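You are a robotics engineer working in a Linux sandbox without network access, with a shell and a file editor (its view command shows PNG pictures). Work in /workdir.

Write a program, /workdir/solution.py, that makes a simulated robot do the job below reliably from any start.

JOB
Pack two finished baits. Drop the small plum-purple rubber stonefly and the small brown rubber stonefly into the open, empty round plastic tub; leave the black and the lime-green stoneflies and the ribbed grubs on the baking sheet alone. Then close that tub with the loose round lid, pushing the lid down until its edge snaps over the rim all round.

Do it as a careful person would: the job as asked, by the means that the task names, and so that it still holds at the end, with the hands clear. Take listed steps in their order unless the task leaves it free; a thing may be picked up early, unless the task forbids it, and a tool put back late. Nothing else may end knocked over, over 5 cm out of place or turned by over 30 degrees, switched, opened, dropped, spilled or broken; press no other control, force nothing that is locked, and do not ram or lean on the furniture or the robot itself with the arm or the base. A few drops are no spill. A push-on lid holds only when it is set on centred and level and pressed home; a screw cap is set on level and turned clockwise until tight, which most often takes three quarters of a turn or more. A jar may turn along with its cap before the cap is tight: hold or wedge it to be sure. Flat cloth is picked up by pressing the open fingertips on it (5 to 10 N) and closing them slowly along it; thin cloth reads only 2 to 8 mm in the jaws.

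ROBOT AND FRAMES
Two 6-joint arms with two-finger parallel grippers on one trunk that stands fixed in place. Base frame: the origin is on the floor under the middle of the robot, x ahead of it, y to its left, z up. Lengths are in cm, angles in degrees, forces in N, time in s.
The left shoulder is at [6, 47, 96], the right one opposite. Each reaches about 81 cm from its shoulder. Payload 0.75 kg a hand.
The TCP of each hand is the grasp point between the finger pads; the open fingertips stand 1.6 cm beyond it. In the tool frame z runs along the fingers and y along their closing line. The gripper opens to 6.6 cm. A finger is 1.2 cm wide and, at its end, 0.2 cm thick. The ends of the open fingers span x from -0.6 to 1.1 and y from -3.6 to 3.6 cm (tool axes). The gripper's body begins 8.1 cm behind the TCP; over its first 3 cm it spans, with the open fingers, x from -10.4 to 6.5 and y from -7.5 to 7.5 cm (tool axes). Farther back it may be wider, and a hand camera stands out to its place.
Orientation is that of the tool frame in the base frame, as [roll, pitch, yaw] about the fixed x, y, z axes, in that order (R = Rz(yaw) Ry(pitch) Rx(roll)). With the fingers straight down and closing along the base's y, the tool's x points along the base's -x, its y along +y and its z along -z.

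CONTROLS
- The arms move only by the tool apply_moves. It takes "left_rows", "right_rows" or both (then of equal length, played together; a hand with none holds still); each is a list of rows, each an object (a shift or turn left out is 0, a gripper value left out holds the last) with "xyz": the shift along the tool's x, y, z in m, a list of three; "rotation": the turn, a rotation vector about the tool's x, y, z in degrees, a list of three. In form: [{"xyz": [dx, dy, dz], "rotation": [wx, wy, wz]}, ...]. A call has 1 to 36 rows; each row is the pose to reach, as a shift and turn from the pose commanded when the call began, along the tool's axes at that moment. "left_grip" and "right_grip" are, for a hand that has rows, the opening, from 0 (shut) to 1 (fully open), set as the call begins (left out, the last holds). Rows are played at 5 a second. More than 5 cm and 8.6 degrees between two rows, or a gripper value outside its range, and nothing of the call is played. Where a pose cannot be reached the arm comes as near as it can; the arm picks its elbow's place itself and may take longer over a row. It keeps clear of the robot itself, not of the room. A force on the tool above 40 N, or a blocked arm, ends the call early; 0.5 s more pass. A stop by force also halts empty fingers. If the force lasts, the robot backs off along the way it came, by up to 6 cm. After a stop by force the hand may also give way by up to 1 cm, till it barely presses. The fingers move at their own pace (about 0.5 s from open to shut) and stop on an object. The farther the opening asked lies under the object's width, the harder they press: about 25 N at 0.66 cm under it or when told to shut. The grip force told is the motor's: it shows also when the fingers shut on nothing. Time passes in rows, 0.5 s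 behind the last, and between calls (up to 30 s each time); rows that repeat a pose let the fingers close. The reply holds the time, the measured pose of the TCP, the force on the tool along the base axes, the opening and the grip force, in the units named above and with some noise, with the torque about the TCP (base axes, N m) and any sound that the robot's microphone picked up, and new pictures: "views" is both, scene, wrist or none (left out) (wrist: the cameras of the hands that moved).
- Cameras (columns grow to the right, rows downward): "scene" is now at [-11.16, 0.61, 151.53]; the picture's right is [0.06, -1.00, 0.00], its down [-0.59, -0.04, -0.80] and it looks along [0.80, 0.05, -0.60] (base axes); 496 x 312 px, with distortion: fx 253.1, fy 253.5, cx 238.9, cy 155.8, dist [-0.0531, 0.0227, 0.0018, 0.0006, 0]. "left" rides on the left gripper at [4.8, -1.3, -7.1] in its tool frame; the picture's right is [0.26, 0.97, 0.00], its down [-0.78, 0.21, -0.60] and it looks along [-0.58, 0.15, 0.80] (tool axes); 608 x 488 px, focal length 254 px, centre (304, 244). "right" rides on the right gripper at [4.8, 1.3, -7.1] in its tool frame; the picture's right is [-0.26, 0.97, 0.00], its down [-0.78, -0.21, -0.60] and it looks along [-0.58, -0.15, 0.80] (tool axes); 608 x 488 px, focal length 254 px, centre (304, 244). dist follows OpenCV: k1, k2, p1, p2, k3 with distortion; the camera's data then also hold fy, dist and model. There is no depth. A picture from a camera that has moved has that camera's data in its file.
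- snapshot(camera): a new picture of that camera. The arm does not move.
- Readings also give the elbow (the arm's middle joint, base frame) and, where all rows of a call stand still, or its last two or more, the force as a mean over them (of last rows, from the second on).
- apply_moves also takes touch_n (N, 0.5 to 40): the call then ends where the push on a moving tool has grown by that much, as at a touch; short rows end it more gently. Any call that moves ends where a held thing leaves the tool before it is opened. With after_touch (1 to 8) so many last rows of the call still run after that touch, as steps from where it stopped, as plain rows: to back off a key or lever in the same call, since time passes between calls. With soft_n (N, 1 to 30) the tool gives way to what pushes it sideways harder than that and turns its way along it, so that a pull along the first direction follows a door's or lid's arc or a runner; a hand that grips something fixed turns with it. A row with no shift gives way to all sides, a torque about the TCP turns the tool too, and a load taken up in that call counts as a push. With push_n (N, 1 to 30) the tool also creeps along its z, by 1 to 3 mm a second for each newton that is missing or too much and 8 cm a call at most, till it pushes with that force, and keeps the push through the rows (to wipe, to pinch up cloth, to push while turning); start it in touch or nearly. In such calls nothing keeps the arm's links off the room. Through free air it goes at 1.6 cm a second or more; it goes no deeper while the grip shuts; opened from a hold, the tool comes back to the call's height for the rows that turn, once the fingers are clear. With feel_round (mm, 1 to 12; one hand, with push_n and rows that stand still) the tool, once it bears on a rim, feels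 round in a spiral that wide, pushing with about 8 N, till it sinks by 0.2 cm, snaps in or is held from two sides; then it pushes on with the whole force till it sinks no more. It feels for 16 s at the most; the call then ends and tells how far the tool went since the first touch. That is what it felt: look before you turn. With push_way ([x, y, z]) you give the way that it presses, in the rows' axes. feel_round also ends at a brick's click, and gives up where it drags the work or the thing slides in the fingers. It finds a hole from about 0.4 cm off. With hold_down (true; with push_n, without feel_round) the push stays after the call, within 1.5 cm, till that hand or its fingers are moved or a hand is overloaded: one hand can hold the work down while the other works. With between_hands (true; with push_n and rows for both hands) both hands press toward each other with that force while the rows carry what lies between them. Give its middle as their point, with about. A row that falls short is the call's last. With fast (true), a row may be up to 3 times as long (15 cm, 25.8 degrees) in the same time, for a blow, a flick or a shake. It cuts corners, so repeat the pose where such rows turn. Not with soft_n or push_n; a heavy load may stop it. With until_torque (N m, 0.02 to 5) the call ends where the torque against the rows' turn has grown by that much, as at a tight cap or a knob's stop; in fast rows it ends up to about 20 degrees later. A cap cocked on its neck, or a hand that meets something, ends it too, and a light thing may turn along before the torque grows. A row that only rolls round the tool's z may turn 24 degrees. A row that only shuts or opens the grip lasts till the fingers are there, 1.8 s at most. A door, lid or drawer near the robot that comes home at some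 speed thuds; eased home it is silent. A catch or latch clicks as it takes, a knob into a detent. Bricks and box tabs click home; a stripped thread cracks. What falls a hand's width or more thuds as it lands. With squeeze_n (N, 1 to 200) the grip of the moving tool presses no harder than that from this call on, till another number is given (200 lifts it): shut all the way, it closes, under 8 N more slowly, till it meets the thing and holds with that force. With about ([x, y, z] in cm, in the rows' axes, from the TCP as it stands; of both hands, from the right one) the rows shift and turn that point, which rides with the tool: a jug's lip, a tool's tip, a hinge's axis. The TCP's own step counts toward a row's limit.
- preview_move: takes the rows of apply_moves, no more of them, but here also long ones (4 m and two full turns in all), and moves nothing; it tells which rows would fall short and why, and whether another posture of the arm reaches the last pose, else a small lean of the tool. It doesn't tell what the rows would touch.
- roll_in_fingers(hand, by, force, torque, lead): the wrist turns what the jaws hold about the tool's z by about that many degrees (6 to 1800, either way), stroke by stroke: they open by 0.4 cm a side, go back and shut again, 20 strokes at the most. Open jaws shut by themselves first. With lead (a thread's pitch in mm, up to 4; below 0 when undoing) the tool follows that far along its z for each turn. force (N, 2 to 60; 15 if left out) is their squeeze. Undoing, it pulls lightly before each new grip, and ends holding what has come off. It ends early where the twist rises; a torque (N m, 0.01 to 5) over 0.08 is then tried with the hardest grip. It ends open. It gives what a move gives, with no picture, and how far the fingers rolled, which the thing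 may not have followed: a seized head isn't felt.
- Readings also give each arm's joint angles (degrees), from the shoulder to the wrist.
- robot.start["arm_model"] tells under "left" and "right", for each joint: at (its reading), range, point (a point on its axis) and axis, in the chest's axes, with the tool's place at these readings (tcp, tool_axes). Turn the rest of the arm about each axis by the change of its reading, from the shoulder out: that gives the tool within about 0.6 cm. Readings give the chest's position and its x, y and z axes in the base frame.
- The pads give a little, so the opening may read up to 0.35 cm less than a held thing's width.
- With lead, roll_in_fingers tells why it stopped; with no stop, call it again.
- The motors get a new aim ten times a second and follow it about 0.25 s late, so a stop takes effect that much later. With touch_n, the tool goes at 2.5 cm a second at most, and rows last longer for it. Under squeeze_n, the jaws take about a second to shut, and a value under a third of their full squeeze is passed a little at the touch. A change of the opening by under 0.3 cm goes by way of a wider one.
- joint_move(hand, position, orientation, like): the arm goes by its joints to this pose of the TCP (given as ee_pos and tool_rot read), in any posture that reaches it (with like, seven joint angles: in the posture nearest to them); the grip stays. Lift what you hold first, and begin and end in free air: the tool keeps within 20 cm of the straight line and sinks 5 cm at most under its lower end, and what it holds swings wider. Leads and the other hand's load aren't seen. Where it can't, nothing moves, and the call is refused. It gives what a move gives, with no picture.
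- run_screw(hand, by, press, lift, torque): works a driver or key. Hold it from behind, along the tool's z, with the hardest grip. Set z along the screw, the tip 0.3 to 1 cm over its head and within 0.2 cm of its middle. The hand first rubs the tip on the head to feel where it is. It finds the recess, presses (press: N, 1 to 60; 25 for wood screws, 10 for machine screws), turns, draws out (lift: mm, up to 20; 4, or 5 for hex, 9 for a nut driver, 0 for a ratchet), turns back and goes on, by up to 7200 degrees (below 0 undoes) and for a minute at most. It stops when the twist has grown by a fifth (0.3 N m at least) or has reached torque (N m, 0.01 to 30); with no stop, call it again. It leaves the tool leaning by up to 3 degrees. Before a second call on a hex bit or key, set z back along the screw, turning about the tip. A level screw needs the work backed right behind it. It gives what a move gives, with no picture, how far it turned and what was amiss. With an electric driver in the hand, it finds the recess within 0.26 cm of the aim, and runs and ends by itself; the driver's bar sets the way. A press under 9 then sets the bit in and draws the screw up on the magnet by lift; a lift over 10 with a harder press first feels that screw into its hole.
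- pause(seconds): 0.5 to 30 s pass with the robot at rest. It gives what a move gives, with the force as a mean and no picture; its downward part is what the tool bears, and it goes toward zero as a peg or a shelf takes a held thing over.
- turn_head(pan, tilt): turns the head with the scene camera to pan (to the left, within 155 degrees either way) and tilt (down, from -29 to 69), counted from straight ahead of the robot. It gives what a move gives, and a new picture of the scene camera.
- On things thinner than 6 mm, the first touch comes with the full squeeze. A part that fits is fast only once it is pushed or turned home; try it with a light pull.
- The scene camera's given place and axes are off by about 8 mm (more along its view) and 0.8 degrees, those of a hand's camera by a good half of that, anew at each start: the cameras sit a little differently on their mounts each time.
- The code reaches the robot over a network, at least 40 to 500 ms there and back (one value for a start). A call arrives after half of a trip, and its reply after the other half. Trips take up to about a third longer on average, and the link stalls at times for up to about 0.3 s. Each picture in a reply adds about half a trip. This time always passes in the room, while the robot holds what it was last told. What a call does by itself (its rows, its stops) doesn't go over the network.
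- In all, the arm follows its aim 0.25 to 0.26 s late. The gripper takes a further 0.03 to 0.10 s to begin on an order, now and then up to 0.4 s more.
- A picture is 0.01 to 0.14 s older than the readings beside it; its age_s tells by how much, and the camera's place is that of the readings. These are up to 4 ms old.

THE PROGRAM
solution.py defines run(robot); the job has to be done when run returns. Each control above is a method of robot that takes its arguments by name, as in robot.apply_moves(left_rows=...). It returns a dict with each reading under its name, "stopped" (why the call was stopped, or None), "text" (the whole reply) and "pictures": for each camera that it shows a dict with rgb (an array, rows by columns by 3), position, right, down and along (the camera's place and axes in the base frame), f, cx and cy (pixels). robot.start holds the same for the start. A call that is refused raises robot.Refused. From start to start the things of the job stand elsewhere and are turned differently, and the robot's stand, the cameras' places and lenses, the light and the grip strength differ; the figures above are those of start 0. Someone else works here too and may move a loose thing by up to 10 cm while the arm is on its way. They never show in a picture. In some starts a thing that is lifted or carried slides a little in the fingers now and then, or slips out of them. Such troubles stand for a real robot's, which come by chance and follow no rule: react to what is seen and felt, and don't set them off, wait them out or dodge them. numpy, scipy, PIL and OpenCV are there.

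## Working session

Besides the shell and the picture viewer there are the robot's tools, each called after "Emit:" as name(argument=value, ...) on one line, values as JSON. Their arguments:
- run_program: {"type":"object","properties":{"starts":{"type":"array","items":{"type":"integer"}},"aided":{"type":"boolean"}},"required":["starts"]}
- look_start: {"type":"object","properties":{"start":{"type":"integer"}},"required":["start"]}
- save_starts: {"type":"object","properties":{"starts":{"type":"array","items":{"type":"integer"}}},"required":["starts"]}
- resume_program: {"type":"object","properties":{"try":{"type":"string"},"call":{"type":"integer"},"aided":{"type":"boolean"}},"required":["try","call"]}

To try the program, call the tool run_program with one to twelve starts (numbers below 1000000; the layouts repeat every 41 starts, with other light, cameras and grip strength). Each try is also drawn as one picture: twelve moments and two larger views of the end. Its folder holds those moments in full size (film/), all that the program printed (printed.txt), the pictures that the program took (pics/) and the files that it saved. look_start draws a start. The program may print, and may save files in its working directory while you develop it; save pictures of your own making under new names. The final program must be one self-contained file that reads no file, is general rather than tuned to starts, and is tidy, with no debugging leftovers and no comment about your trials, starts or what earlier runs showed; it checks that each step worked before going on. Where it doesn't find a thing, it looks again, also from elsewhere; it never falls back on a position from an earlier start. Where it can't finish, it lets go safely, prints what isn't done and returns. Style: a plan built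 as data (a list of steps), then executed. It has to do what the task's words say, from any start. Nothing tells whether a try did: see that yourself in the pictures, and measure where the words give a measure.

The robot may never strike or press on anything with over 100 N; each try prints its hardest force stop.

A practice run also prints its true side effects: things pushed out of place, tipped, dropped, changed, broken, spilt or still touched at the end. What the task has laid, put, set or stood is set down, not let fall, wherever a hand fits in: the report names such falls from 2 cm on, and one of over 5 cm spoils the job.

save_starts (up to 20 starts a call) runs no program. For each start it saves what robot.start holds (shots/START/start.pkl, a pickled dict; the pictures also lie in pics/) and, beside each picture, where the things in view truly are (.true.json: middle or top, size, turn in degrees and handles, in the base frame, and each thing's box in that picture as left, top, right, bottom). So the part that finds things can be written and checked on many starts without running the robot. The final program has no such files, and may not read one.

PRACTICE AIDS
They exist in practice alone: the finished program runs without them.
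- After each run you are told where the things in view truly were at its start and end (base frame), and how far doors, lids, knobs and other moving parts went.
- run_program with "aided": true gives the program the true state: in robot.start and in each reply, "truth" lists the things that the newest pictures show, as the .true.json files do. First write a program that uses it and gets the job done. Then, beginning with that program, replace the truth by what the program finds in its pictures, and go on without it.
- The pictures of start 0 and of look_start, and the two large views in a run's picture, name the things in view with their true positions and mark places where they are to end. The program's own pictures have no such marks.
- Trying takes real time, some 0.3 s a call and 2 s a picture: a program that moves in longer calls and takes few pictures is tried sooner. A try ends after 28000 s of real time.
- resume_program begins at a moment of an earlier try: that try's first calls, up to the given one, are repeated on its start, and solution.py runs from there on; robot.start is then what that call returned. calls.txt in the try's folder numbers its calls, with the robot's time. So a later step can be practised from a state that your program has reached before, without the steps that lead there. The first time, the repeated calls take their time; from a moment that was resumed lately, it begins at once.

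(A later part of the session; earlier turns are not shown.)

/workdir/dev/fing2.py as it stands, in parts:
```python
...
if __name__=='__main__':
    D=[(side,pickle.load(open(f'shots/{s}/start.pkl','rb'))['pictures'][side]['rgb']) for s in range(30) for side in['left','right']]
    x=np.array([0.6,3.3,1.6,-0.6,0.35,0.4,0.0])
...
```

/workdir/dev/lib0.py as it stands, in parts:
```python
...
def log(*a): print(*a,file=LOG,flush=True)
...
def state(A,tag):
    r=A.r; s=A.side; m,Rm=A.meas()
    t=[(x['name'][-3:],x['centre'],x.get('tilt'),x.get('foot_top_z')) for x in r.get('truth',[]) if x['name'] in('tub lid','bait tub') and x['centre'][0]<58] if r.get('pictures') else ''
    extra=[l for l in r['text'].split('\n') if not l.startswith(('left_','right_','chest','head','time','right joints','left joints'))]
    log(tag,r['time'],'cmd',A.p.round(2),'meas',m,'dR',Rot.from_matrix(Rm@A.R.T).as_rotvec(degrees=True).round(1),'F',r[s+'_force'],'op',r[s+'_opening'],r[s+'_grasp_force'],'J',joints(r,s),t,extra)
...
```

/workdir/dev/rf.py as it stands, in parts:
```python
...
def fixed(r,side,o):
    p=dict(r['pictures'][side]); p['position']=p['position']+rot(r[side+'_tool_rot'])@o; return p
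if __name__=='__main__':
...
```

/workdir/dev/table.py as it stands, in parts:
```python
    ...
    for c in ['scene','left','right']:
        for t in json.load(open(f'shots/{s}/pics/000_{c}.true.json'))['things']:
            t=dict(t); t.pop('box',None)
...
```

```bash
cd /workdir; mkdir -p src; cat > src/a_head.py <<'E'
"""Pack the plum and the brown stonefly into the open tub and snap its lid on.

The lid is wider than the jaws, so it is slid over the bench's front edge, pinched
there, hooked over the tub's far rim, let down and pressed until it snaps.
Lengths are in cm, angles in degrees, and places in the robot's base frame.
"""
from collections import namedtuple
from itertools import product

import cv2
import numpy as np
from scipy.ndimage import gaussian_filter, map_coordinates
from scipy.optimize import least_squares
from scipy.spatial.transform import Rotation

UP = np.array([0.0, 0.0, 1.0])
BENCH = 94.0  # height datum of the bench top; each hand is levelled against it by sight

# Round things, as (radius, height) of the circles that make their outline.
LID = ((5.7, 0.0), (5.7, 0.1), (5.52, 1.1))
TUB = ((4.1, 0.1), (5.1, 5.55), (5.1, 5.85))
LID_RADIUS, LID_HEIGHT, LID_DEPTH = 5.7, 1.2, 0.9
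TUB_RADIUS, TUB_HEIGHT, TUB_FLOOR_RADIUS = 5.1, 5.9, 4.0

# The hand, in its tool frame.
JAW = 6.6
TIP = np.array([0.4, 0.0, 1.6])  # middle between the fingers' ends
TIP_X = (0.94, -0.09)  # corners of a finger's end
FLARE = (0.195, 0.5, -0.18)  # growth per cm behind the end: camera side, outward, far side


class Trouble(Exception):
    """A step did not work; the plan says where to take the job up again."""


# ---------------------------------------------------------------- geometry

def unit(v):
    return np.asarray(v, float) / np.linalg.norm(v)


def flat(v):
    return np.array([v[0], v[1], 0.0])


def at_height(p, z):
    return np.array([p[0], p[1], z])


def heading(yaw):
    return np.array([np.cos(np.radians(yaw)), np.sin(np.radians(yaw)), 0.0])


def bearing(v):
    return np.degrees(np.arctan2(v[1], v[0]))


def wrap(angle, period=360.0):
    return (angle + period / 2) % period - period / 2


def turn(vector):
    return Rotation.from_rotvec(vector, degrees=True).as_matrix()


def turn_vector(matrix):
    return Rotation.from_matrix(matrix).as_rotvec(degrees=True)


def about_y(angle):
    c, s = np.cos(np.radians(angle)), np.sin(np.radians(angle))
    return np.array([[c, 0, s], [0, 1, 0], [-s, 0, c]])


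def about_z(angle):
    c, s = np.cos(np.radians(angle)), np.sin(np.radians(angle))
    return np.array([[c, -s, 0], [s, c, 0], [0, 0, 1]])


def pointing(yaw, lean, roll=0.0):
    """Tool axes with the fingers leaning from straight down toward `yaw`."""
    return about_z(yaw) @ about_y(180 - lean) @ about_z(roll)


def circles(shape, count):
    a = np.linspace(0, 2 * np.pi, count, endpoint=False)
    return np.concatenate([np.c_[r * np.cos(a), r * np.sin(a), np.full(count, z)]
                           for r, z in shape])


def grid(*axes):
    return np.stack(np.meshgrid(*axes, indexing="ij"), -1).reshape(-1, len(axes))


def span(half, step):
    return np.arange(-half, half + step / 2, step)


E
cat > src/b_vision.py <<'E'
# ---------------------------------------------------------------- pictures

Round = namedtuple("Round", "foot axis support")  # support: share of the outline seen
Fly = namedtuple("Fly", "kind place yaw length")
Edge = namedtuple("Edge", "point inward")


def sample(image, uv):
    return map_coordinates(image, [uv[..., 1], uv[..., 0]], order=1, mode="nearest")


def ramp(x, low, high):
    return np.clip((x - low) / (high - low), 0, 1)


def disc(diameter):
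    size = int(diameter) // 2 * 2 + 1
    return cv2.getStructuringElement(cv2.MORPH_ELLIPSE, (size, size))


class View:
    """A picture with its camera; `hidden` marks the pixels that the hand covers."""

    def __init__(self, picture, position=None, axes=None):
        self.lens = picture
        self.position = np.array(picture["position"] if position is None else position, float)
        self.axes = camera_axes(picture) if axes is None else axes
        self.rgb = picture["rgb"].astype(np.float32)
        smooth = cv2.GaussianBlur(self.rgb, (0, 0), 0.8)
        red, blue = smooth[..., 0], smooth[..., 2]
        self.warmth = (red - blue) / (red + blue + 20)
        self.value = smooth.max(2)
        self.blue = blue
        wood = (self.warmth > 0.13) & (self.value > 120)
        self.wood_warmth = np.median(self.warmth[wood]) if wood.any() else 0.3
        self.wood_value = np.percentile(self.value[wood], 70) if wood.any() else 220.0
        self.wood = ramp(self.warmth / self.wood_warmth, 0.35, 0.65) * ramp(
            self.value / self.wood_value, 0.25, 0.4)
        self.hidden = np.zeros(self.value.shape, np.uint8)

    def project(self, points):
        """Pixels of the points; those behind the camera land far outside the picture."""
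        local = (np.asarray(points, float) - self.position) @ self.axes
        depth = np.maximum(local[..., 2], 0.05)
        x, y = local[..., 0] / depth, local[..., 1] / depth
        if self.lens.get("dist") is not None:
            k1, k2, p1, p2, k3 = self.lens["dist"]
            r2 = np.minimum(x * x + y * y, 3.0)
            gain = 1 + r2 * (k1 + r2 * (k2 + r2 * k3))
            x, y = (x * gain + 2 * p1 * x * y + p2 * (r2 + 2 * x * x),
                    y * gain + p1 * (r2 + 2 * y * y) + 2 * p2 * x * y)
        return np.stack([self.lens["cx"] + self.lens["f"] * x,
                         self.lens["cy"] + self.lens.get("fy", self.lens["f"]) * y], -1)

    def sees(self, uv):
        rows, columns = self.value.shape
        inside = ((uv > 2) & (uv < [columns - 3, rows - 3])).all(-1)
        return inside & (sample(self.hidden.astype(np.float32), uv) < 0.01)

    def hide(self, points):
        """Marks the convex hull of the points as covered."""
        uv = np.clip(self.project(points), -5000, 5000).astype(np.int32)
        mask = cv2.fillConvexPoly(np.zeros_like(self.hidden), cv2.convexHull(uv), 1)
        self.hidden |= cv2.dilate(mask, disc(7))


def camera_axes(picture):
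    return np.column_stack([picture["right"], picture["down"], picture["along"]])


def finger_corners(side, opening, back):
    """A finger's outline: from `back` cm behind its end, round the end, and back."""
    near = np.array([TIP_X[0], side * opening / 2, TIP[2]])
    far = np.array([TIP_X[1], side * opening / 2, TIP[2]])
    return np.array([near + back * np.array([FLARE[0], side * FLARE[1], -1]), near,
                     far, far + back * np.array([FLARE[2], 0, -1])])


def mount_offset(view, opening):
    """How far a hand camera truly sits from its given place, judged by the fingers' edges.

    `view` is in the tool frame. Returns the offset and the contrast that it explains.
    """
    points, ahead = [], []
    for side in (-1, 1):
        corners = finger_corners(side, opening, 1.5)[::side]
        for (a, b), t in product(zip(corners, corners[1:]), np.linspace(0.1, 0.9, 8)):
            points.append(a + (b - a) * t)
            ahead.append(a + (b - a) * (t + 0.01))
    shade = np.log(view.rgb.max(2) + 15)
    best = np.zeros(3)
    for half, step, gap in ((1.6, 0.2, 4.0), (0.3, 0.06, 1.5), (0.08, 0.02, 1.0)):
        offsets = best + grid(*[span(half, step)] * 3)
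        uv = view.project(np.array(points) - offsets[:, None])
        along = view.project(np.array(ahead) - offsets[:, None]) - uv
        out = along[..., ::-1] * [-gap, gap] / np.linalg.norm(along, axis=-1, keepdims=True)
        blurred = gaussian_filter(shade, gap / 2)
        contrast = np.tanh((sample(blurred, uv + out) - sample(blurred, uv - out)) / 0.9).mean(1)
        best = offsets[contrast.argmax()]
    return best, contrast.max()


def spot_round(view, shape, feet):
    """The foot among `feet` at which `shape` best stands out from bare wood, and its score."""
    directions = circles(((1, 0),), 20)[:, :2]
    uv = view.project(feet[:, None] + circles(shape[:1] + shape[-1:], 24))
    outline = np.take_along_axis(uv, (uv @ directions.T).argmax(1)[..., None], 1)
    middle = outline.mean(1, keepdims=True)

    def ring(scale):
        pixels = middle + scale * (outline - middle)
        return pixels, view.sees(pixels)

    def mean(image, scale):
        pixels, seen = ring(scale)
        return (sample(image, pixels) * seen).sum(1) / (seen.sum(1) + 1.5)

    plastic = (1 - view.wood) * ramp(view.value / view.wood_value, 0.18, 0.3)
    if shape is TUB:
        colour = plastic * ramp(view.blue / view.wood_value, 0.95, 0.75) * ramp(
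            view.warmth / view.wood_warmth, 0.25, -0.05)
    else:
        colour = plastic * ramp(view.blue / view.wood_value, 0.5, 0.8)
    score = (mean(colour, 0.87) * (mean(plastic, 0.6) + mean(plastic, 0.3)) / 2
             * (mean(view.wood, 1.17) + mean(view.wood, 1.35)) / 2)
    return feet[score.argmax()], score.max()


def hull_samples(uv, count):
    """Evenly spaced points on the convex hull of `uv`, with their outward normals."""
    hull = cv2.convexHull(uv.astype(np.float32))[:, 0]
    hull = np.vstack([hull, hull[:1]])
    way = np.r_[0, np.cumsum(np.linalg.norm(np.diff(hull, axis=0), axis=1))]
    steps = np.linspace(0, way[-1], count, endpoint=False)

    def at(s):
        return np.stack([np.interp(s % way[-1], way, hull[:, k]) for k in (0, 1)], -1)

    points = at(steps)
    normals = (at(steps + 3) - at(steps - 3))[:, ::-1] * [1, -1]
    normals /= np.linalg.norm(normals, axis=1, keepdims=True) + 1e-9
    return points, normals * np.sign(((points - points.mean(0)) * normals).sum())


def outline_edges(view, uv, reach, count):
    """Where grey or blue plastic meets wood, within `reach` pixels of the hull of `uv`."""
    points, normals = hull_samples(uv, count)
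    steps = span(reach + 1.5, 0.5)
    lines = points[:, None] + steps[:, None] * normals[:, None]
    warmth, wood = sample(view.warmth, lines), sample(view.wood, lines)
    seen = view.sees(lines) & (sample(view.value, lines) > 0.2 * view.wood_value)
    rise = (warmth[:, 6:] - warmth[:, :-6]) * (wood[:, 6:] > 0.5) * seen[:, 6:] * seen[:, :-6]
    rows, peak = np.arange(count)[:, None], rise.argmax(1)[:, None]
    near = np.clip(peak + np.arange(-3, 4), 0, rise.shape[1] - 1)
    weight = np.maximum(rise[rows, near] - 0.5 * rise[rows, peak], 0) + 1e-9
    shift = (steps[3:-3][near] * weight).sum(1) / weight.sum(1)
    good = rise.max(1) > 0.25 * view.wood_warmth
    return (points + normals * shift[:, None])[good], normals[good]


def fit_round(view, shape, foot, height_doubt, tilt_doubt):
    """Fits the pose of `shape`, thought to stand upright near `foot`, to its outline."""
    body, count = circles(shape, 120), 120
    first = np.r_[foot, 0.0, 0.0]
    doubt = np.array([3.0, 3.0, height_doubt, tilt_doubt, tilt_doubt])

    def pixels(pose):
        return view.project(body @ turn([pose[3], pose[4], 0]).T + pose[:3])

    def gaps(pose):
        return (edges * normals).sum(1) - (normals @ pixels(pose).T).max(1)

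    pose = first
    scale = view.lens["f"] / np.linalg.norm(foot - view.position)
    for reach in (1.6 * scale, 0.8 * scale, 0.3 * scale, 0.15 * scale):
        reach = int(np.clip(reach, 2, 40))
        edges, normals = outline_edges(view, pixels(pose), reach, count)
        if len(edges) < 15:
            return Round(foot, UP, 0.0)
        noise = max(0.7, reach / 6)
        pose = least_squares(
            lambda x: np.r_[0.35 * np.arcsinh(2 * gaps(x) / noise), (x - first) / doubt], pose).x
    return Round(pose[:3], turn([pose[3], pose[4], 0]) @ UP,
                 (abs(gaps(pose)) < 1.2).sum() / count)


def find_round(view, shape, near, radius, height_doubt, tilt_doubt):
    """The lid or the tub within `radius` of the foot point `near`, or None."""
    offsets = grid(span(radius, 1.0), span(radius, 1.0), [0.0])
    foot, score = spot_round(view, shape, near + offsets[np.hypot(*offsets.T[:2]) <= radius])
    if score < 0.15:
        return None
    found = fit_round(view, shape, foot, height_doubt, tilt_doubt)
    return found if found.support > 0.3 else None


def find_front_edge(view, near):
    """The nearest line on the robot's side of `near` at which the lit bench top ends."""
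    shade = np.log(cv2.GaussianBlur(view.rgb[..., 0], (0, 0), 0.6) + 10)
    distances, sideways = np.arange(-5, 40, 0.1), span(24, 1.0)
    best = None
    for yaw in span(70, 1.0):
        inward, along = heading(yaw), heading(yaw + 90)
        uv = view.project(at_height(near, BENCH) - distances[:, None, None] * inward
                          + sideways[:, None] * along)
        light, wood, seen = sample(shade, uv), sample(view.wood, uv), view.sees(uv)
        lit = light > np.log(0.7 * view.wood_value)
        drop = np.clip(light[:-8] - light[8:], -0.3, 0.3) * (wood * lit)[:-8] * seen[8:]
        strength = drop.mean(1)
        weight = strength * (1 - distances[4:-4] / 80)
        k = weight.argmax()
        if strength[k] > 0.04 and (best is None or weight[k] > best[0]):
            best = weight[k], Edge(at_height(near, BENCH) - distances[k + 4] * inward, inward)
    return best and best[1]


def find_flies(view, middle, half, in_tub=False):
    """The stoneflies within `half` of `middle`: small dark bodies on wood or the tub's floor."""
    scale = 10
    axis = span(half, 1 / scale)
    places = (at_height(middle, BENCH + (0.6 if in_tub else 0.4))
              + grid(axis, axis, [0.0])).reshape(len(axis), len(axis), 3)
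    uv = view.project(places)
    seen = view.sees(uv)
    if in_tub:
        seen &= np.linalg.norm(flat(middle) - places * [1, 1, 0], axis=-1) < TUB_FLOOR_RADIUS + 0.5
    map_u, map_v = np.clip(uv, -10, 2000).astype(np.float32).transpose(2, 0, 1)
    top = cv2.GaussianBlur(cv2.remap(view.rgb, map_u, map_v, cv2.INTER_LINEAR), (0, 0), 1.0)
    wood = cv2.remap(view.wood.astype(np.float32), map_u, map_v, cv2.INTER_LINEAR)
    ground = cv2.medianBlur(np.clip(top, 0, 255).astype(np.uint8), 35).astype(np.float32) + 5
    ratio = (top + 5) / ground
    dark = (1 - ratio[..., 1]) * seen
    count, labels = cv2.connectedComponents((dark > 0.15).astype(np.uint8))
    flies = []
    for label in np.flatnonzero(np.bincount(labels.ravel(), minlength=count) > 40)[1:]:
        blob = labels == label
        depth = np.percentile(dark[blob], 90)
        body = cv2.morphologyEx((blob & (dark > 0.55 * depth)).astype(np.uint8),
                                cv2.MORPH_OPEN, disc(3)).astype(bool)
        if depth < 0.22 or not 0.5 < body.sum() / scale ** 2 < 5.0:
            continue
        around = cv2.dilate(body.astype(np.uint8), disc(2.4 * scale)).astype(bool) & ~blob & seen
        if not in_tub and (around.sum() < 100 or wood[around].mean() < 0.7):
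            continue
        points = places[body][:, :2]
        spreads, ways = np.linalg.eigh(np.cov(points.T))
        width, length = np.sqrt(12 * spreads)
        red, green, blue = ratio[body].mean(0)
        plum = ((red + blue) / 2 - green) / (1 - green) > 0.22
        if 1.3 < length < 5.0 and width < 2.0:
            flies.append(Fly("plum" if plum else "brown", np.r_[points.mean(0), BENCH],
                             bearing(ways[:, 1]), length))
    return flies


E
cat > dev/t_scene.py <<'E'
import pickle,json,time,sys
exec(open('src/a_head.py').read()+open('src/b_vision.py').read())
np.set_printoptions(precision=1,suppress=True,linewidth=200)
for s in range(30):
    d=pickle.load(open(f'shots/{s}/start.pkl','rb')); T={}
    for c in ['scene','left','right']:
        for t in json.load(open(f'shots/{s}/pics/000_{c}.true.json'))['things']:
            if t['name'] in('tub lid','bait tub') and t['foot_top_z'][0]>94.1: continue
            T[t['name']]=np.array(t['centre'])
    t0=time.time(); v=View(d['pictures']['scene']); near=np.array([50,0,BENCH]); o=[s]
    for n,sh in(('bait tub',TUB),('tub lid',LID)):
        f,sc=spot_round(v,sh,near+grid(span(35,1),span(45,1),[0.])); r=fit_round(v,sh,f,0.02,0.3)
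        o+=[n[-3:],(r.foot-T.get(n,0))[:2],'%.2f %.2f'%(sc,r.support)]
    e=find_front_edge(v,r.foot); o+=['edge %.1f %.0f'%((r.foot-e.point)@e.inward,bearing(e.inward))]
    for f in find_flies(v,np.array([45,10,BENCH]),35):
        if (f.place-e.point)@e.inward>0: o+=[f.kind,(f.place-T.get(f.kind+' stonefly',0))[:2]]
    print(*o,'%.1fs'%(time.time()-t0))
E
python3 dev/t_scene.py
```

```text
0 tub [ 0.4 -0. ] 0.57 1.00 lid [69.4 -9.1] 0.78 1.00 edge 16.2 46 brown [ 0.5 -0.2] brown [ 0.  15.4] brown [16.4 29.5] 5.5s
1 tub [-0.1  0.3] 0.57 1.00 lid [0.1 0.2] 0.77 1.00 edge 16.2 -1 brown [-0.1  0. ] brown [ 2.2 -5.2] brown [ 22.1 -25.5] brown [ 23.  -33.3] brown [ 24.6 -25.5] brown [ 26.7 -25.9] brown [ 32.7 -26.6] brown [ 33.1 -34.1] 5.7s
2 tub [-2.1  0.4] 0.69 1.00 lid [-1.9  0.9] 0.80 1.00 edge 15.8 1 brown [-2.6 -0.4] plum [-2.4  0.1] brown [10.   0.4] brown [ 28.3 -46.1] brown [ 30.3 -47.3] brown [ 32.2 -45.2] brown [ 34.  -46.8] brown [ 35.3 -39.3] 5.8s
3 tub [-0.7  0.2] 0.39 0.89 lid [-0.8  0.5] 0.59 1.00 edge 15.8 0 brown [-0.7  0.2] brown [17.6 15.4] plum [-1.4 -0.4] brown [ 37.9 -26.8] brown [ 38.4 -34.2] brown [ 40.  -26.9] brown [ 40.4 -34.5] brown [ 41.9 -27.7] brown [ 42.3 -35.2] brown [ 44.3 -34.2] brown [ 47.7 -27.6] brown [ 48.1 -34.7] 5.7s
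4 tub [-1.6 -0. ] 0.68 1.00 lid [-1.3  0.2] 0.80 1.00 edge 16.1 0 brown [-1.8 -0.5] brown [ 16.9 -12.9] brown [ 34.9 -33. ] brown [ 35.8 -39.7] brown [ 37.4 -33.3] brown [ 37.9 -40.2] brown [ 39.9 -40.4] brown [ 47.7 -41.2] 5.4s
5 tub [0.4 0.8] 0.66 1.00 lid [0.7 0.8] 0.80 1.00 edge 16.2 0 plum [0.1 1.1] brown [0.8 0.9] brown [11.7  4.1] brown [ 27.1 -38.6] 5.5s
6 tub [-1.   0.2] 0.52 0.76 lid [-0.9  0.4] 0.74 1.00 edge 15.8 0 brown [-0.6 -0.1] brown [ 9.6 -5. ] brown [ 32.1 -33. ] brown [ 32.9 -41.4] brown [ 36.4 -34.5] brown [ 36.8 -40.3] brown [ 39.  -41.8] brown [ 40.7 -40.7] brown [ 44.2 -33.4] 5.6s
7 tub [-0.3 -0.5] 0.80 1.00 lid [-0.2 -0.8] 0.78 1.00 edge 16.3 0 plum [-0.2 -0.8] brown [ 0.1 -0.1] 5.2s
8 tub [ 0.8 -1.3] 0.66 0.82 lid [ 0.7 -1.6] 0.76 0.95 edge 16.3 -1 brown [ 0.4 -1.1] brown [14.5  8. ] 5.2s
9 tub [0.2 1.2] 0.71 1.00 lid [0.4 1. ] 0.79 1.00 edge 16.2 0 brown [0.2 1.5] brown [25.1  8.8] brown [ 44.  -28.6] 5.1s
10 tub [0.4 0.2] 0.64 0.74 lid [ 0.6 -0.2] 0.76 0.93 edge 16.3 0 brown [0.2 0.2] plum [-0.   0.1] 4.8s
11 tub [-0.3 -0.1] 0.47 0.98 lid [-0.1  0.2] 0.79 1.00 edge 16.0 0 brown [-0.3 -0.6] brown [18.8  4.5] brown [ 40.5 -27.3] brown [ 41.  -34.7] brown [ 42.6 -27.2] brown [ 44.8 -27.4] brown [ 45.3 -35.7] brown [ 46.6 -27.6] brown [ 47.3 -34.6] brown [ 48.9 -28.9] 5.3s
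12 tub [1.  0.5] 0.74 1.00 lid [ 1.1 -0. ] 0.77 0.96 edge 16.5 0 plum [0.5 0.7] brown [0.9 0.6] brown [14.5  4.8] brown [ 33.8 -42. ] brown [ 37.5 -35.1] 4.4s
13 tub [-1.9  0.1] 0.56 0.99 lid [-2.1  0.5] 0.66 1.00 edge 15.7 0 brown [-12.6  -1.4] brown [-2.5  0. ] brown [ 23.8 -37.5] brown [ 25.5 -37.5] 4.6s
14 tub [-2.7 -0.9] 0.54 1.00 lid [-2.9 -0.7] 0.67 1.00 edge 15.7 -1 brown [-2.9 -1.4] plum [-3.2 -1.2] brown [ 33.  -39.4] brown [ 34.6 -32. ] brown [ 34.9 -39.8] brown [ 42.3 -31.7] brown [ 44.4 -39.6] brown [ 45.9 -34.1] 5.6s
15 tub [ 0.2 -0.6] 0.70 0.92 lid [ 0.4 -0.6] 0.77 1.00 edge 16.2 0 brown [ 0.4 -0.7] brown [0.4 3.7] brown [ 35.3 -41.8] 4.8s
16 tub [ 1.9 -0.6] 0.78 1.00 lid [49.5 -0.4] 0.77 0.97 edge 16.3 1 plum [ 1.  -1.1] brown [ 0.5 -1.2] 4.8s
17 tub [-0.2  1.9] 0.53 0.80 lid [-0.1  1.9] 0.79 1.00 edge 15.9 0 brown [-0.3  1.5] brown [20.3  2.1] brown [ 41.9 -35.2] brown [ 43.3 -27.6] brown [ 45.6 -28.3] brown [ 48.1 -35.6] brown [ 49.9 -28.4] brown [ 51.9 -34.5] 4.8s
18 tub [0.7 0.5] 0.78 1.00 lid [1.3 0.3] 0.72 0.98 edge 16.5 1 plum [1.2 0.8] brown [ 54.2 -11.4] brown [53.7 15.7] 4.7s
19 tub [ 2.4 -0.2] 0.69 0.72 lid [ 2.3 -0.9] 0.78 0.57 edge 16.6 -1 plum [ 2.6 -0. ] brown [3.1 0.2] 5.5s
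20 tub [0.4 0.9] 0.79 1.00 lid [0.6 1. ] 0.80 1.00 edge 16.3 0 brown [0.6 1.3] brown [ 0.7 -6.5] brown [ 34.1 -41.1] brown [ 35.5 -33.5] 4.3s
21 tub [0.1 0.3] 0.78 1.00 lid [ 0.6 -0. ] 0.79 0.97 edge 16.4 1 brown [-0.5  0.7] 4.2s
22 tub [1.1 0.1] 0.76 1.00 lid [ 1.2 -0.2] 0.76 1.00 edge 16.5 -1 brown [1.4 0.3] plum [ 1.8 -0.3] brown [ 36.5 -39.5] brown [ 36.8 -47.5] brown [ 38.7 -40.4] brown [ 38.8 -46.8] brown [ 41.1 -47.6] brown [ 42.7 -39.3] brown [ 43.1 -46.1] 4.8s
23 tub [0.7 1.1] 0.47 0.97 lid [1.  0.7] 0.80 1.00 edge 16.6 1 plum [0.2 1.7] brown [0.2 1.7] brown [ 14.8 -37.4] 3.7s
24 tub [2.4 0.6] 0.51 0.67 lid [2.6 0.3] 0.79 0.98 edge 16.4 0 plum [2. 1.] brown [2.1 0.8] 4.7s
25 tub [-1.5  0.6] 0.62 1.00 lid [-1.2  0.9] 0.79 1.00 edge 15.9 0 brown [-1.3  0. ] plum [-1.8  0. ] brown [ 37. -42.] brown [ 38.4 -34.6] brown [ 39.  -41.9] brown [ 40.3 -33.3] brown [ 40.9 -41.8] brown [ 42.4 -35. ] brown [ 42.9 -41.7] brown [ 44.3 -34.4] brown [ 44.7 -40.9] brown [ 46.7 -40.5] brown [ 48.6 -42.4] 4.9s
26 tub [-0.1  0.1] 0.79 1.00 lid [ 0.1 -0.1] 0.67 0.83 edge 16.3 0 brown [0.4 0.1] plum [-0.3  0.7] brown [  6.3 -27.4] brown [ 7.  -1.4] 4.4s
27 tub [-0.   0.4] 0.68 1.00 lid [0.4 0.4] 0.78 1.00 edge 16.3 1 brown [40. 24.] brown [ 76.3 -16.4] brown [ 78.2 -16.1] 4.8s
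28 tub [0.9 1.6] 0.72 1.00 lid [1.  1.6] 0.77 1.00 edge 16.3 0 brown [ 3.  24.7] brown [ 5.1 -6.5] 4.5s
29 tub [0.1 0.5] 0.50 0.98 lid [0.1 0.8] 0.77 1.00 edge 16.0 0 brown [-0.3  0.1] plum [0.3 0.2] brown [ 28.7 -33.8] brown [ 31.  -33.6] brown [ 31.4 -41.6] brown [ 32.9 -34.5] brown [ 33.3 -41. ] brown [ 35.5 -42.1] 4.5s
```

```bash
cd /workdir; ls; ls src dev runs; cat src/a_head.py
```

```text
dev
log.txt
pics
runs
shots
solution.py
src
start0
dev:
a.png
b.png
fing.py
fing2.py
fr.py
geo.py
lib0.py
m0.png
m1.png
m2.png
mont.py
rf.py
t_scene.py
table.py

runs:
002_start1
004_start1
005_start1
006_start1
006_start13
006_start2
007_start1
008_start1
009_start1

src:
a_head.py
b_vision.py
"""Pack the plum and the brown stonefly into the open tub and snap its lid on.

The lid is wider than the jaws, so it is slid over the bench's front edge, pinched
there, hooked over the tub's far rim, let down and pressed until it snaps.
Lengths are in cm, angles in degrees, and places in the robot's base frame.
"""
from collections import namedtuple
from itertools import product

import cv2
import numpy as np
from scipy.ndimage import gaussian_filter, map_coordinates
from scipy.optimize import least_squares
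from scipy.spatial.transform import Rotation

UP = np.array([0.0, 0.0, 1.0])
BENCH = 94.0  # height datum of the bench top; each hand is levelled against it by sight

# Round things, as (radius, height) of the circles that make their outline.
LID = ((5.7, 0.0), (5.7, 0.1), (5.52, 1.1))
TUB = ((4.1, 0.1), (5.1, 5.55), (5.1, 5.85))
LID_RADIUS, LID_HEIGHT, LID_DEPTH = 5.7, 1.2, 0.9
TUB_RADIUS, TUB_HEIGHT, TUB_FLOOR_RADIUS = 5.1, 5.9, 4.0

# The hand, in its tool frame.
JAW = 6.6
TIP = np.array([0.4, 0.0, 1.6])  # middle between the fingers' ends
TIP_X = (0.94, -0.09)  # corners of a finger's end
FLARE = (0.195, 0.5, -0.18)  # growth per cm behind the end: camera side, outward, far side


class Trouble(Exception):
    """A step did not work; the plan says where to take the job up again."""


# ---------------------------------------------------------------- geometry

def unit(v):
    return np.asarray(v, float) / np.linalg.norm(v)


def flat(v):
    return np.array([v[0], v[1], 0.0])


def at_height(p, z):
    return np.array([p[0], p[1], z])


def heading(yaw):
    return np.array([np.cos(np.radians(yaw)), np.sin(np.radians(yaw)), 0.0])


def bearing(v):
    return np.degrees(np.arctan2(v[1], v[0]))


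def wrap(angle, period=360.0):
    return (angle + period / 2) % period - period / 2


def turn(vector):
    return Rotation.from_rotvec(vector, degrees=True).as_matrix()


def turn_vector(matrix):
    return Rotation.from_matrix(matrix).as_rotvec(degrees=True)


def about_y(angle):
    c, s = np.cos(np.radians(angle)), np.sin(np.radians(angle))
    return np.array([[c, 0, s], [0, 1, 0], [-s, 0, c]])


def about_z(angle):
    c, s = np.cos(np.radians(angle)), np.sin(np.radians(angle))
    return np.array([[c, -s, 0], [s, c, 0], [0, 0, 1]])


def pointing(yaw, lean, roll=0.0):
    """Tool axes with the fingers leaning from straight down toward `yaw`."""
    return about_z(yaw) @ about_y(180 - lean) @ about_z(roll)


def circles(shape, count):
    a = np.linspace(0, 2 * np.pi, count, endpoint=False)
    return np.concatenate([np.c_[r * np.cos(a), r * np.sin(a), np.full(count, z)]
                           for r, z in shape])


def grid(*axes):
    return np.stack(np.meshgrid(*axes, indexing="ij"), -1).reshape(-1, len(axes))


def span(half, step):
    return np.arange(-half, half + step / 2, step)
```

```bash
cd /workdir; cat src/b_vision.py
```

```text
# ---------------------------------------------------------------- pictures

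Round = namedtuple("Round", "foot axis support")  # support: share of the outline seen
Fly = namedtuple("Fly", "kind place yaw length")
Edge = namedtuple("Edge", "point inward")


def sample(image, uv):
    return map_coordinates(image, [uv[..., 1], uv[..., 0]], order=1, mode="nearest")


def ramp(x, low, high):
    return np.clip((x - low) / (high - low), 0, 1)


def disc(diameter):
    size = int(diameter) // 2 * 2 + 1
    return cv2.getStructuringElement(cv2.MORPH_ELLIPSE, (size, size))


class View:
    """A picture with its camera; `hidden` marks the pixels that the hand covers."""

    def __init__(self, picture, position=None, axes=None):
        self.lens = picture
        self.position = np.array(picture["position"] if position is None else position, float)
        self.axes = camera_axes(picture) if axes is None else axes
        self.rgb = picture["rgb"].astype(np.float32)
        smooth = cv2.GaussianBlur(self.rgb, (0, 0), 0.8)
        red, blue = smooth[..., 0], smooth[..., 2]
        self.warmth = (red - blue) / (red + blue + 20)
        self.value = smooth.max(2)
        self.blue = blue
        wood = (self.warmth > 0.13) & (self.value > 120)
        self.wood_warmth = np.median(self.warmth[wood]) if wood.any() else 0.3
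        self.wood_value = np.percentile(self.value[wood], 70) if wood.any() else 220.0
        self.wood = ramp(self.warmth / self.wood_warmth, 0.35, 0.65) * ramp(
            self.value / self.wood_value, 0.25, 0.4)
        self.hidden = np.zeros(self.value.shape, np.uint8)

    def project(self, points):
        """Pixels of the points; those behind the camera land far outside the picture."""
        local = (np.asarray(points, float) - self.position) @ self.axes
        depth = np.maximum(local[..., 2], 0.05)
        x, y = local[..., 0] / depth, local[..., 1] / depth
        if self.lens.get("dist") is not None:
            k1, k2, p1, p2, k3 = self.lens["dist"]
            r2 = np.minimum(x * x + y * y, 3.0)
            gain = 1 + r2 * (k1 + r2 * (k2 + r2 * k3))
            x, y = (x * gain + 2 * p1 * x * y + p2 * (r2 + 2 * x * x),
                    y * gain + p1 * (r2 + 2 * y * y) + 2 * p2 * x * y)
        return np.stack([self.lens["cx"] + self.lens["f"] * x,
                         self.lens["cy"] + self.lens.get("fy", self.lens["f"]) * y], -1)

    def sees(self, uv):
        rows, columns = self.value.shape
        inside = ((uv > 2) & (uv < [columns - 3, rows - 3])).all(-1)
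        return inside & (sample(self.hidden.astype(np.float32), uv) < 0.01)

    def hide(self, points):
        """Marks the convex hull of the points as covered."""
        uv = np.clip(self.project(points), -5000, 5000).astype(np.int32)
        mask = cv2.fillConvexPoly(np.zeros_like(self.hidden), cv2.convexHull(uv), 1)
        self.hidden |= cv2.dilate(mask, disc(7))


def camera_axes(picture):
    return np.column_stack([picture["right"], picture["down"], picture["along"]])


def finger_corners(side, opening, back):
    """A finger's outline: from `back` cm behind its end, round the end, and back."""
    near = np.array([TIP_X[0], side * opening / 2, TIP[2]])
    far = np.array([TIP_X[1], side * opening / 2, TIP[2]])
    return np.array([near + back * np.array([FLARE[0], side * FLARE[1], -1]), near,
                     far, far + back * np.array([FLARE[2], 0, -1])])


def mount_offset(view, opening):
    """How far a hand camera truly sits from its given place, judged by the fingers' edges.

    `view` is in the tool frame. Returns the offset and the contrast that it explains.
    """
    points, ahead = [], []
    for side in (-1, 1):
        corners = finger_corners(side, opening, 1.5)[::side]
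        for (a, b), t in product(zip(corners, corners[1:]), np.linspace(0.1, 0.9, 8)):
            points.append(a + (b - a) * t)
            ahead.append(a + (b - a) * (t + 0.01))
    shade = np.log(view.rgb.max(2) + 15)
    best = np.zeros(3)
    for half, step, gap in ((1.6, 0.2, 4.0), (0.3, 0.06, 1.5), (0.08, 0.02, 1.0)):
        offsets = best + grid(*[span(half, step)] * 3)
        uv = view.project(np.array(points) - offsets[:, None])
        along = view.project(np.array(ahead) - offsets[:, None]) - uv
        out = along[..., ::-1] * [-gap, gap] / np.linalg.norm(along, axis=-1, keepdims=True)
        blurred = gaussian_filter(shade, gap / 2)
        contrast = np.tanh((sample(blurred, uv + out) - sample(blurred, uv - out)) / 0.9).mean(1)
        best = offsets[contrast.argmax()]
    return best, contrast.max()


def spot_round(view, shape, feet):
    """The foot among `feet` at which `shape` best stands out from bare wood, and its score."""
    directions = circles(((1, 0),), 20)[:, :2]
    uv = view.project(feet[:, None] + circles(shape[:1] + shape[-1:], 24))
    outline = np.take_along_axis(uv, (uv @ directions.T).argmax(1)[..., None], 1)
    middle = outline.mean(1, keepdims=True)

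    def ring(scale):
        pixels = middle + scale * (outline - middle)
        return pixels, view.sees(pixels)

    def mean(image, scale):
        pixels, seen = ring(scale)
        return (sample(image, pixels) * seen).sum(1) / (seen.sum(1) + 1.5)

    plastic = (1 - view.wood) * ramp(view.value / view.wood_value, 0.18, 0.3)
    if shape is TUB:
        colour = plastic * ramp(view.blue / view.wood_value, 0.95, 0.75) * ramp(
            view.warmth / view.wood_warmth, 0.25, -0.05)
    else:
        colour = plastic * ramp(view.blue / view.wood_value, 0.5, 0.8)
    score = (mean(colour, 0.87) * (mean(plastic, 0.6) + mean(plastic, 0.3)) / 2
             * (mean(view.wood, 1.17) + mean(view.wood, 1.35)) / 2)
    return feet[score.argmax()], score.max()


def hull_samples(uv, count):
    """Evenly spaced points on the convex hull of `uv`, with their outward normals."""
    hull = cv2.convexHull(uv.astype(np.float32))[:, 0]
    hull = np.vstack([hull, hull[:1]])
    way = np.r_[0, np.cumsum(np.linalg.norm(np.diff(hull, axis=0), axis=1))]
    steps = np.linspace(0, way[-1], count, endpoint=False)

    def at(s):
        return np.stack([np.interp(s % way[-1], way, hull[:, k]) for k in (0, 1)], -1)

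    points = at(steps)
    normals = (at(steps + 3) - at(steps - 3))[:, ::-1] * [1, -1]
    normals /= np.linalg.norm(normals, axis=1, keepdims=True) + 1e-9
    return points, normals * np.sign(((points - points.mean(0)) * normals).sum())


def outline_edges(view, uv, reach, count):
    """Where grey or blue plastic meets wood, within `reach` pixels of the hull of `uv`."""
    points, normals = hull_samples(uv, count)
    steps = span(reach + 1.5, 0.5)
    lines = points[:, None] + steps[:, None] * normals[:, None]
    warmth, wood = sample(view.warmth, lines), sample(view.wood, lines)
    seen = view.sees(lines) & (sample(view.value, lines) > 0.2 * view.wood_value)
    rise = (warmth[:, 6:] - warmth[:, :-6]) * (wood[:, 6:] > 0.5) * seen[:, 6:] * seen[:, :-6]
    rows, peak = np.arange(count)[:, None], rise.argmax(1)[:, None]
    near = np.clip(peak + np.arange(-3, 4), 0, rise.shape[1] - 1)
    weight = np.maximum(rise[rows, near] - 0.5 * rise[rows, peak], 0) + 1e-9
    shift = (steps[3:-3][near] * weight).sum(1) / weight.sum(1)
    good = rise.max(1) > 0.25 * view.wood_warmth
    return (points + normals * shift[:, None])[good], normals[good]


def fit_round(view, shape, foot, height_doubt, tilt_doubt):
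    """Fits the pose of `shape`, thought to stand upright near `foot`, to its outline."""
    body, count = circles(shape, 120), 120
    first = np.r_[foot, 0.0, 0.0]
    doubt = np.array([3.0, 3.0, height_doubt, tilt_doubt, tilt_doubt])

    def pixels(pose):
        return view.project(body @ turn([pose[3], pose[4], 0]).T + pose[:3])

    def gaps(pose):
        return (edges * normals).sum(1) - (normals @ pixels(pose).T).max(1)

    pose = first
    scale = view.lens["f"] / np.linalg.norm(foot - view.position)
    for reach in (1.6 * scale, 0.8 * scale, 0.3 * scale, 0.15 * scale):
        reach = int(np.clip(reach, 2, 40))
        edges, normals = outline_edges(view, pixels(pose), reach, count)
        if len(edges) < 15:
            return Round(foot, UP, 0.0)
        noise = max(0.7, reach / 6)
        pose = least_squares(
            lambda x: np.r_[0.35 * np.arcsinh(2 * gaps(x) / noise), (x - first) / doubt], pose).x
    return Round(pose[:3], turn([pose[3], pose[4], 0]) @ UP,
                 (abs(gaps(pose)) < 1.2).sum() / count)


def find_round(view, shape, near, radius, height_doubt, tilt_doubt):
    """The lid or the tub within `radius` of the foot point `near`, or None."""
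    offsets = grid(span(radius, 1.0), span(radius, 1.0), [0.0])
    foot, score = spot_round(view, shape, near + offsets[np.hypot(*offsets.T[:2]) <= radius])
    if score < 0.15:
        return None
    found = fit_round(view, shape, foot, height_doubt, tilt_doubt)
    return found if found.support > 0.3 else None


def find_front_edge(view, near):
    """The nearest line on the robot's side of `near` at which the lit bench top ends."""
    shade = np.log(cv2.GaussianBlur(view.rgb[..., 0], (0, 0), 0.6) + 10)
    distances, sideways = np.arange(-5, 40, 0.1), span(24, 1.0)
    best = None
    for yaw in span(70, 1.0):
        inward, along = heading(yaw), heading(yaw + 90)
        uv = view.project(at_height(near, BENCH) - distances[:, None, None] * inward
                          + sideways[:, None] * along)
        light, wood, seen = sample(shade, uv), sample(view.wood, uv), view.sees(uv)
        lit = light > np.log(0.7 * view.wood_value)
        drop = np.clip(light[:-8] - light[8:], -0.3, 0.3) * (wood * lit)[:-8] * seen[8:]
        strength = drop.mean(1)
        weight = strength * (1 - distances[4:-4] / 80)
        k = weight.argmax()
        if strength[k] > 0.04 and (best is None or weight[k] > best[0]):
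            best = weight[k], Edge(at_height(near, BENCH) - distances[k + 4] * inward, inward)


def find_flies(view, middle, half, in_tub=False):
    """The stoneflies within `half` of `middle`: small dark bodies on wood or the tub's floor."""
    scale = 10
    axis = span(half, 1 / scale)
    places = (at_height(middle, BENCH + (0.6 if in_tub else 0.4))
              + grid(axis, axis, [0.0])).reshape(len(axis), len(axis), 3)
    uv = view.project(places)
    seen = view.sees(uv)
    if in_tub:
        seen &= np.linalg.norm(flat(middle) - places * [1, 1, 0], axis=-1) < TUB_FLOOR_RADIUS + 0.5
    map_u, map_v = np.clip(uv, -10, 2000).astype(np.float32).transpose(2, 0, 1)
    top = cv2.GaussianBlur(cv2.remap(view.rgb, map_u, map_v, cv2.INTER_LINEAR), (0, 0), 1.0)
    wood = cv2.remap(view.wood.astype(np.float32), map_u, map_v, cv2.INTER_LINEAR)
    ground = cv2.medianBlur(np.clip(top, 0, 255).astype(np.uint8), 35).astype(np.float32) + 5
    ratio = (top + 5) / ground
    dark = (1 - ratio[..., 1]) * seen
    count, labels = cv2.connectedComponents((dark > 0.15).astype(np.uint8))
    flies = []
    for label in np.flatnonzero(np.bincount(labels.ravel(), minlength=count) > 40)[1:]:
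        blob = labels == label
        depth = np.percentile(dark[blob], 90)
        body = cv2.morphologyEx((blob & (dark > 0.55 * depth)).astype(np.uint8),
                                cv2.MORPH_OPEN, disc(3)).astype(bool)
        if depth < 0.22 or not 0.5 < body.sum() / scale ** 2 < 5.0:
            continue
        around = cv2.dilate(body.astype(np.uint8), disc(2.4 * scale)).astype(bool) & ~blob & seen
        if not in_tub and (around.sum() < 100 or wood[around].mean() < 0.7):
            continue
        points = places[body][:, :2]
        spreads, ways = np.linalg.eigh(np.cov(points.T))
        width, length = np.sqrt(12 * spreads)
        red, green, blue = ratio[body].mean(0)
        plum = ((red + blue) / 2 - green) / (1 - green) > 0.22
        if 1.3 < length < 5.0 and width < 2.0:
            flies.append(Fly("plum" if plum else "brown", np.r_[points.mean(0), BENCH],
                             bearing(ways[:, 1]), length))
    return flies
```

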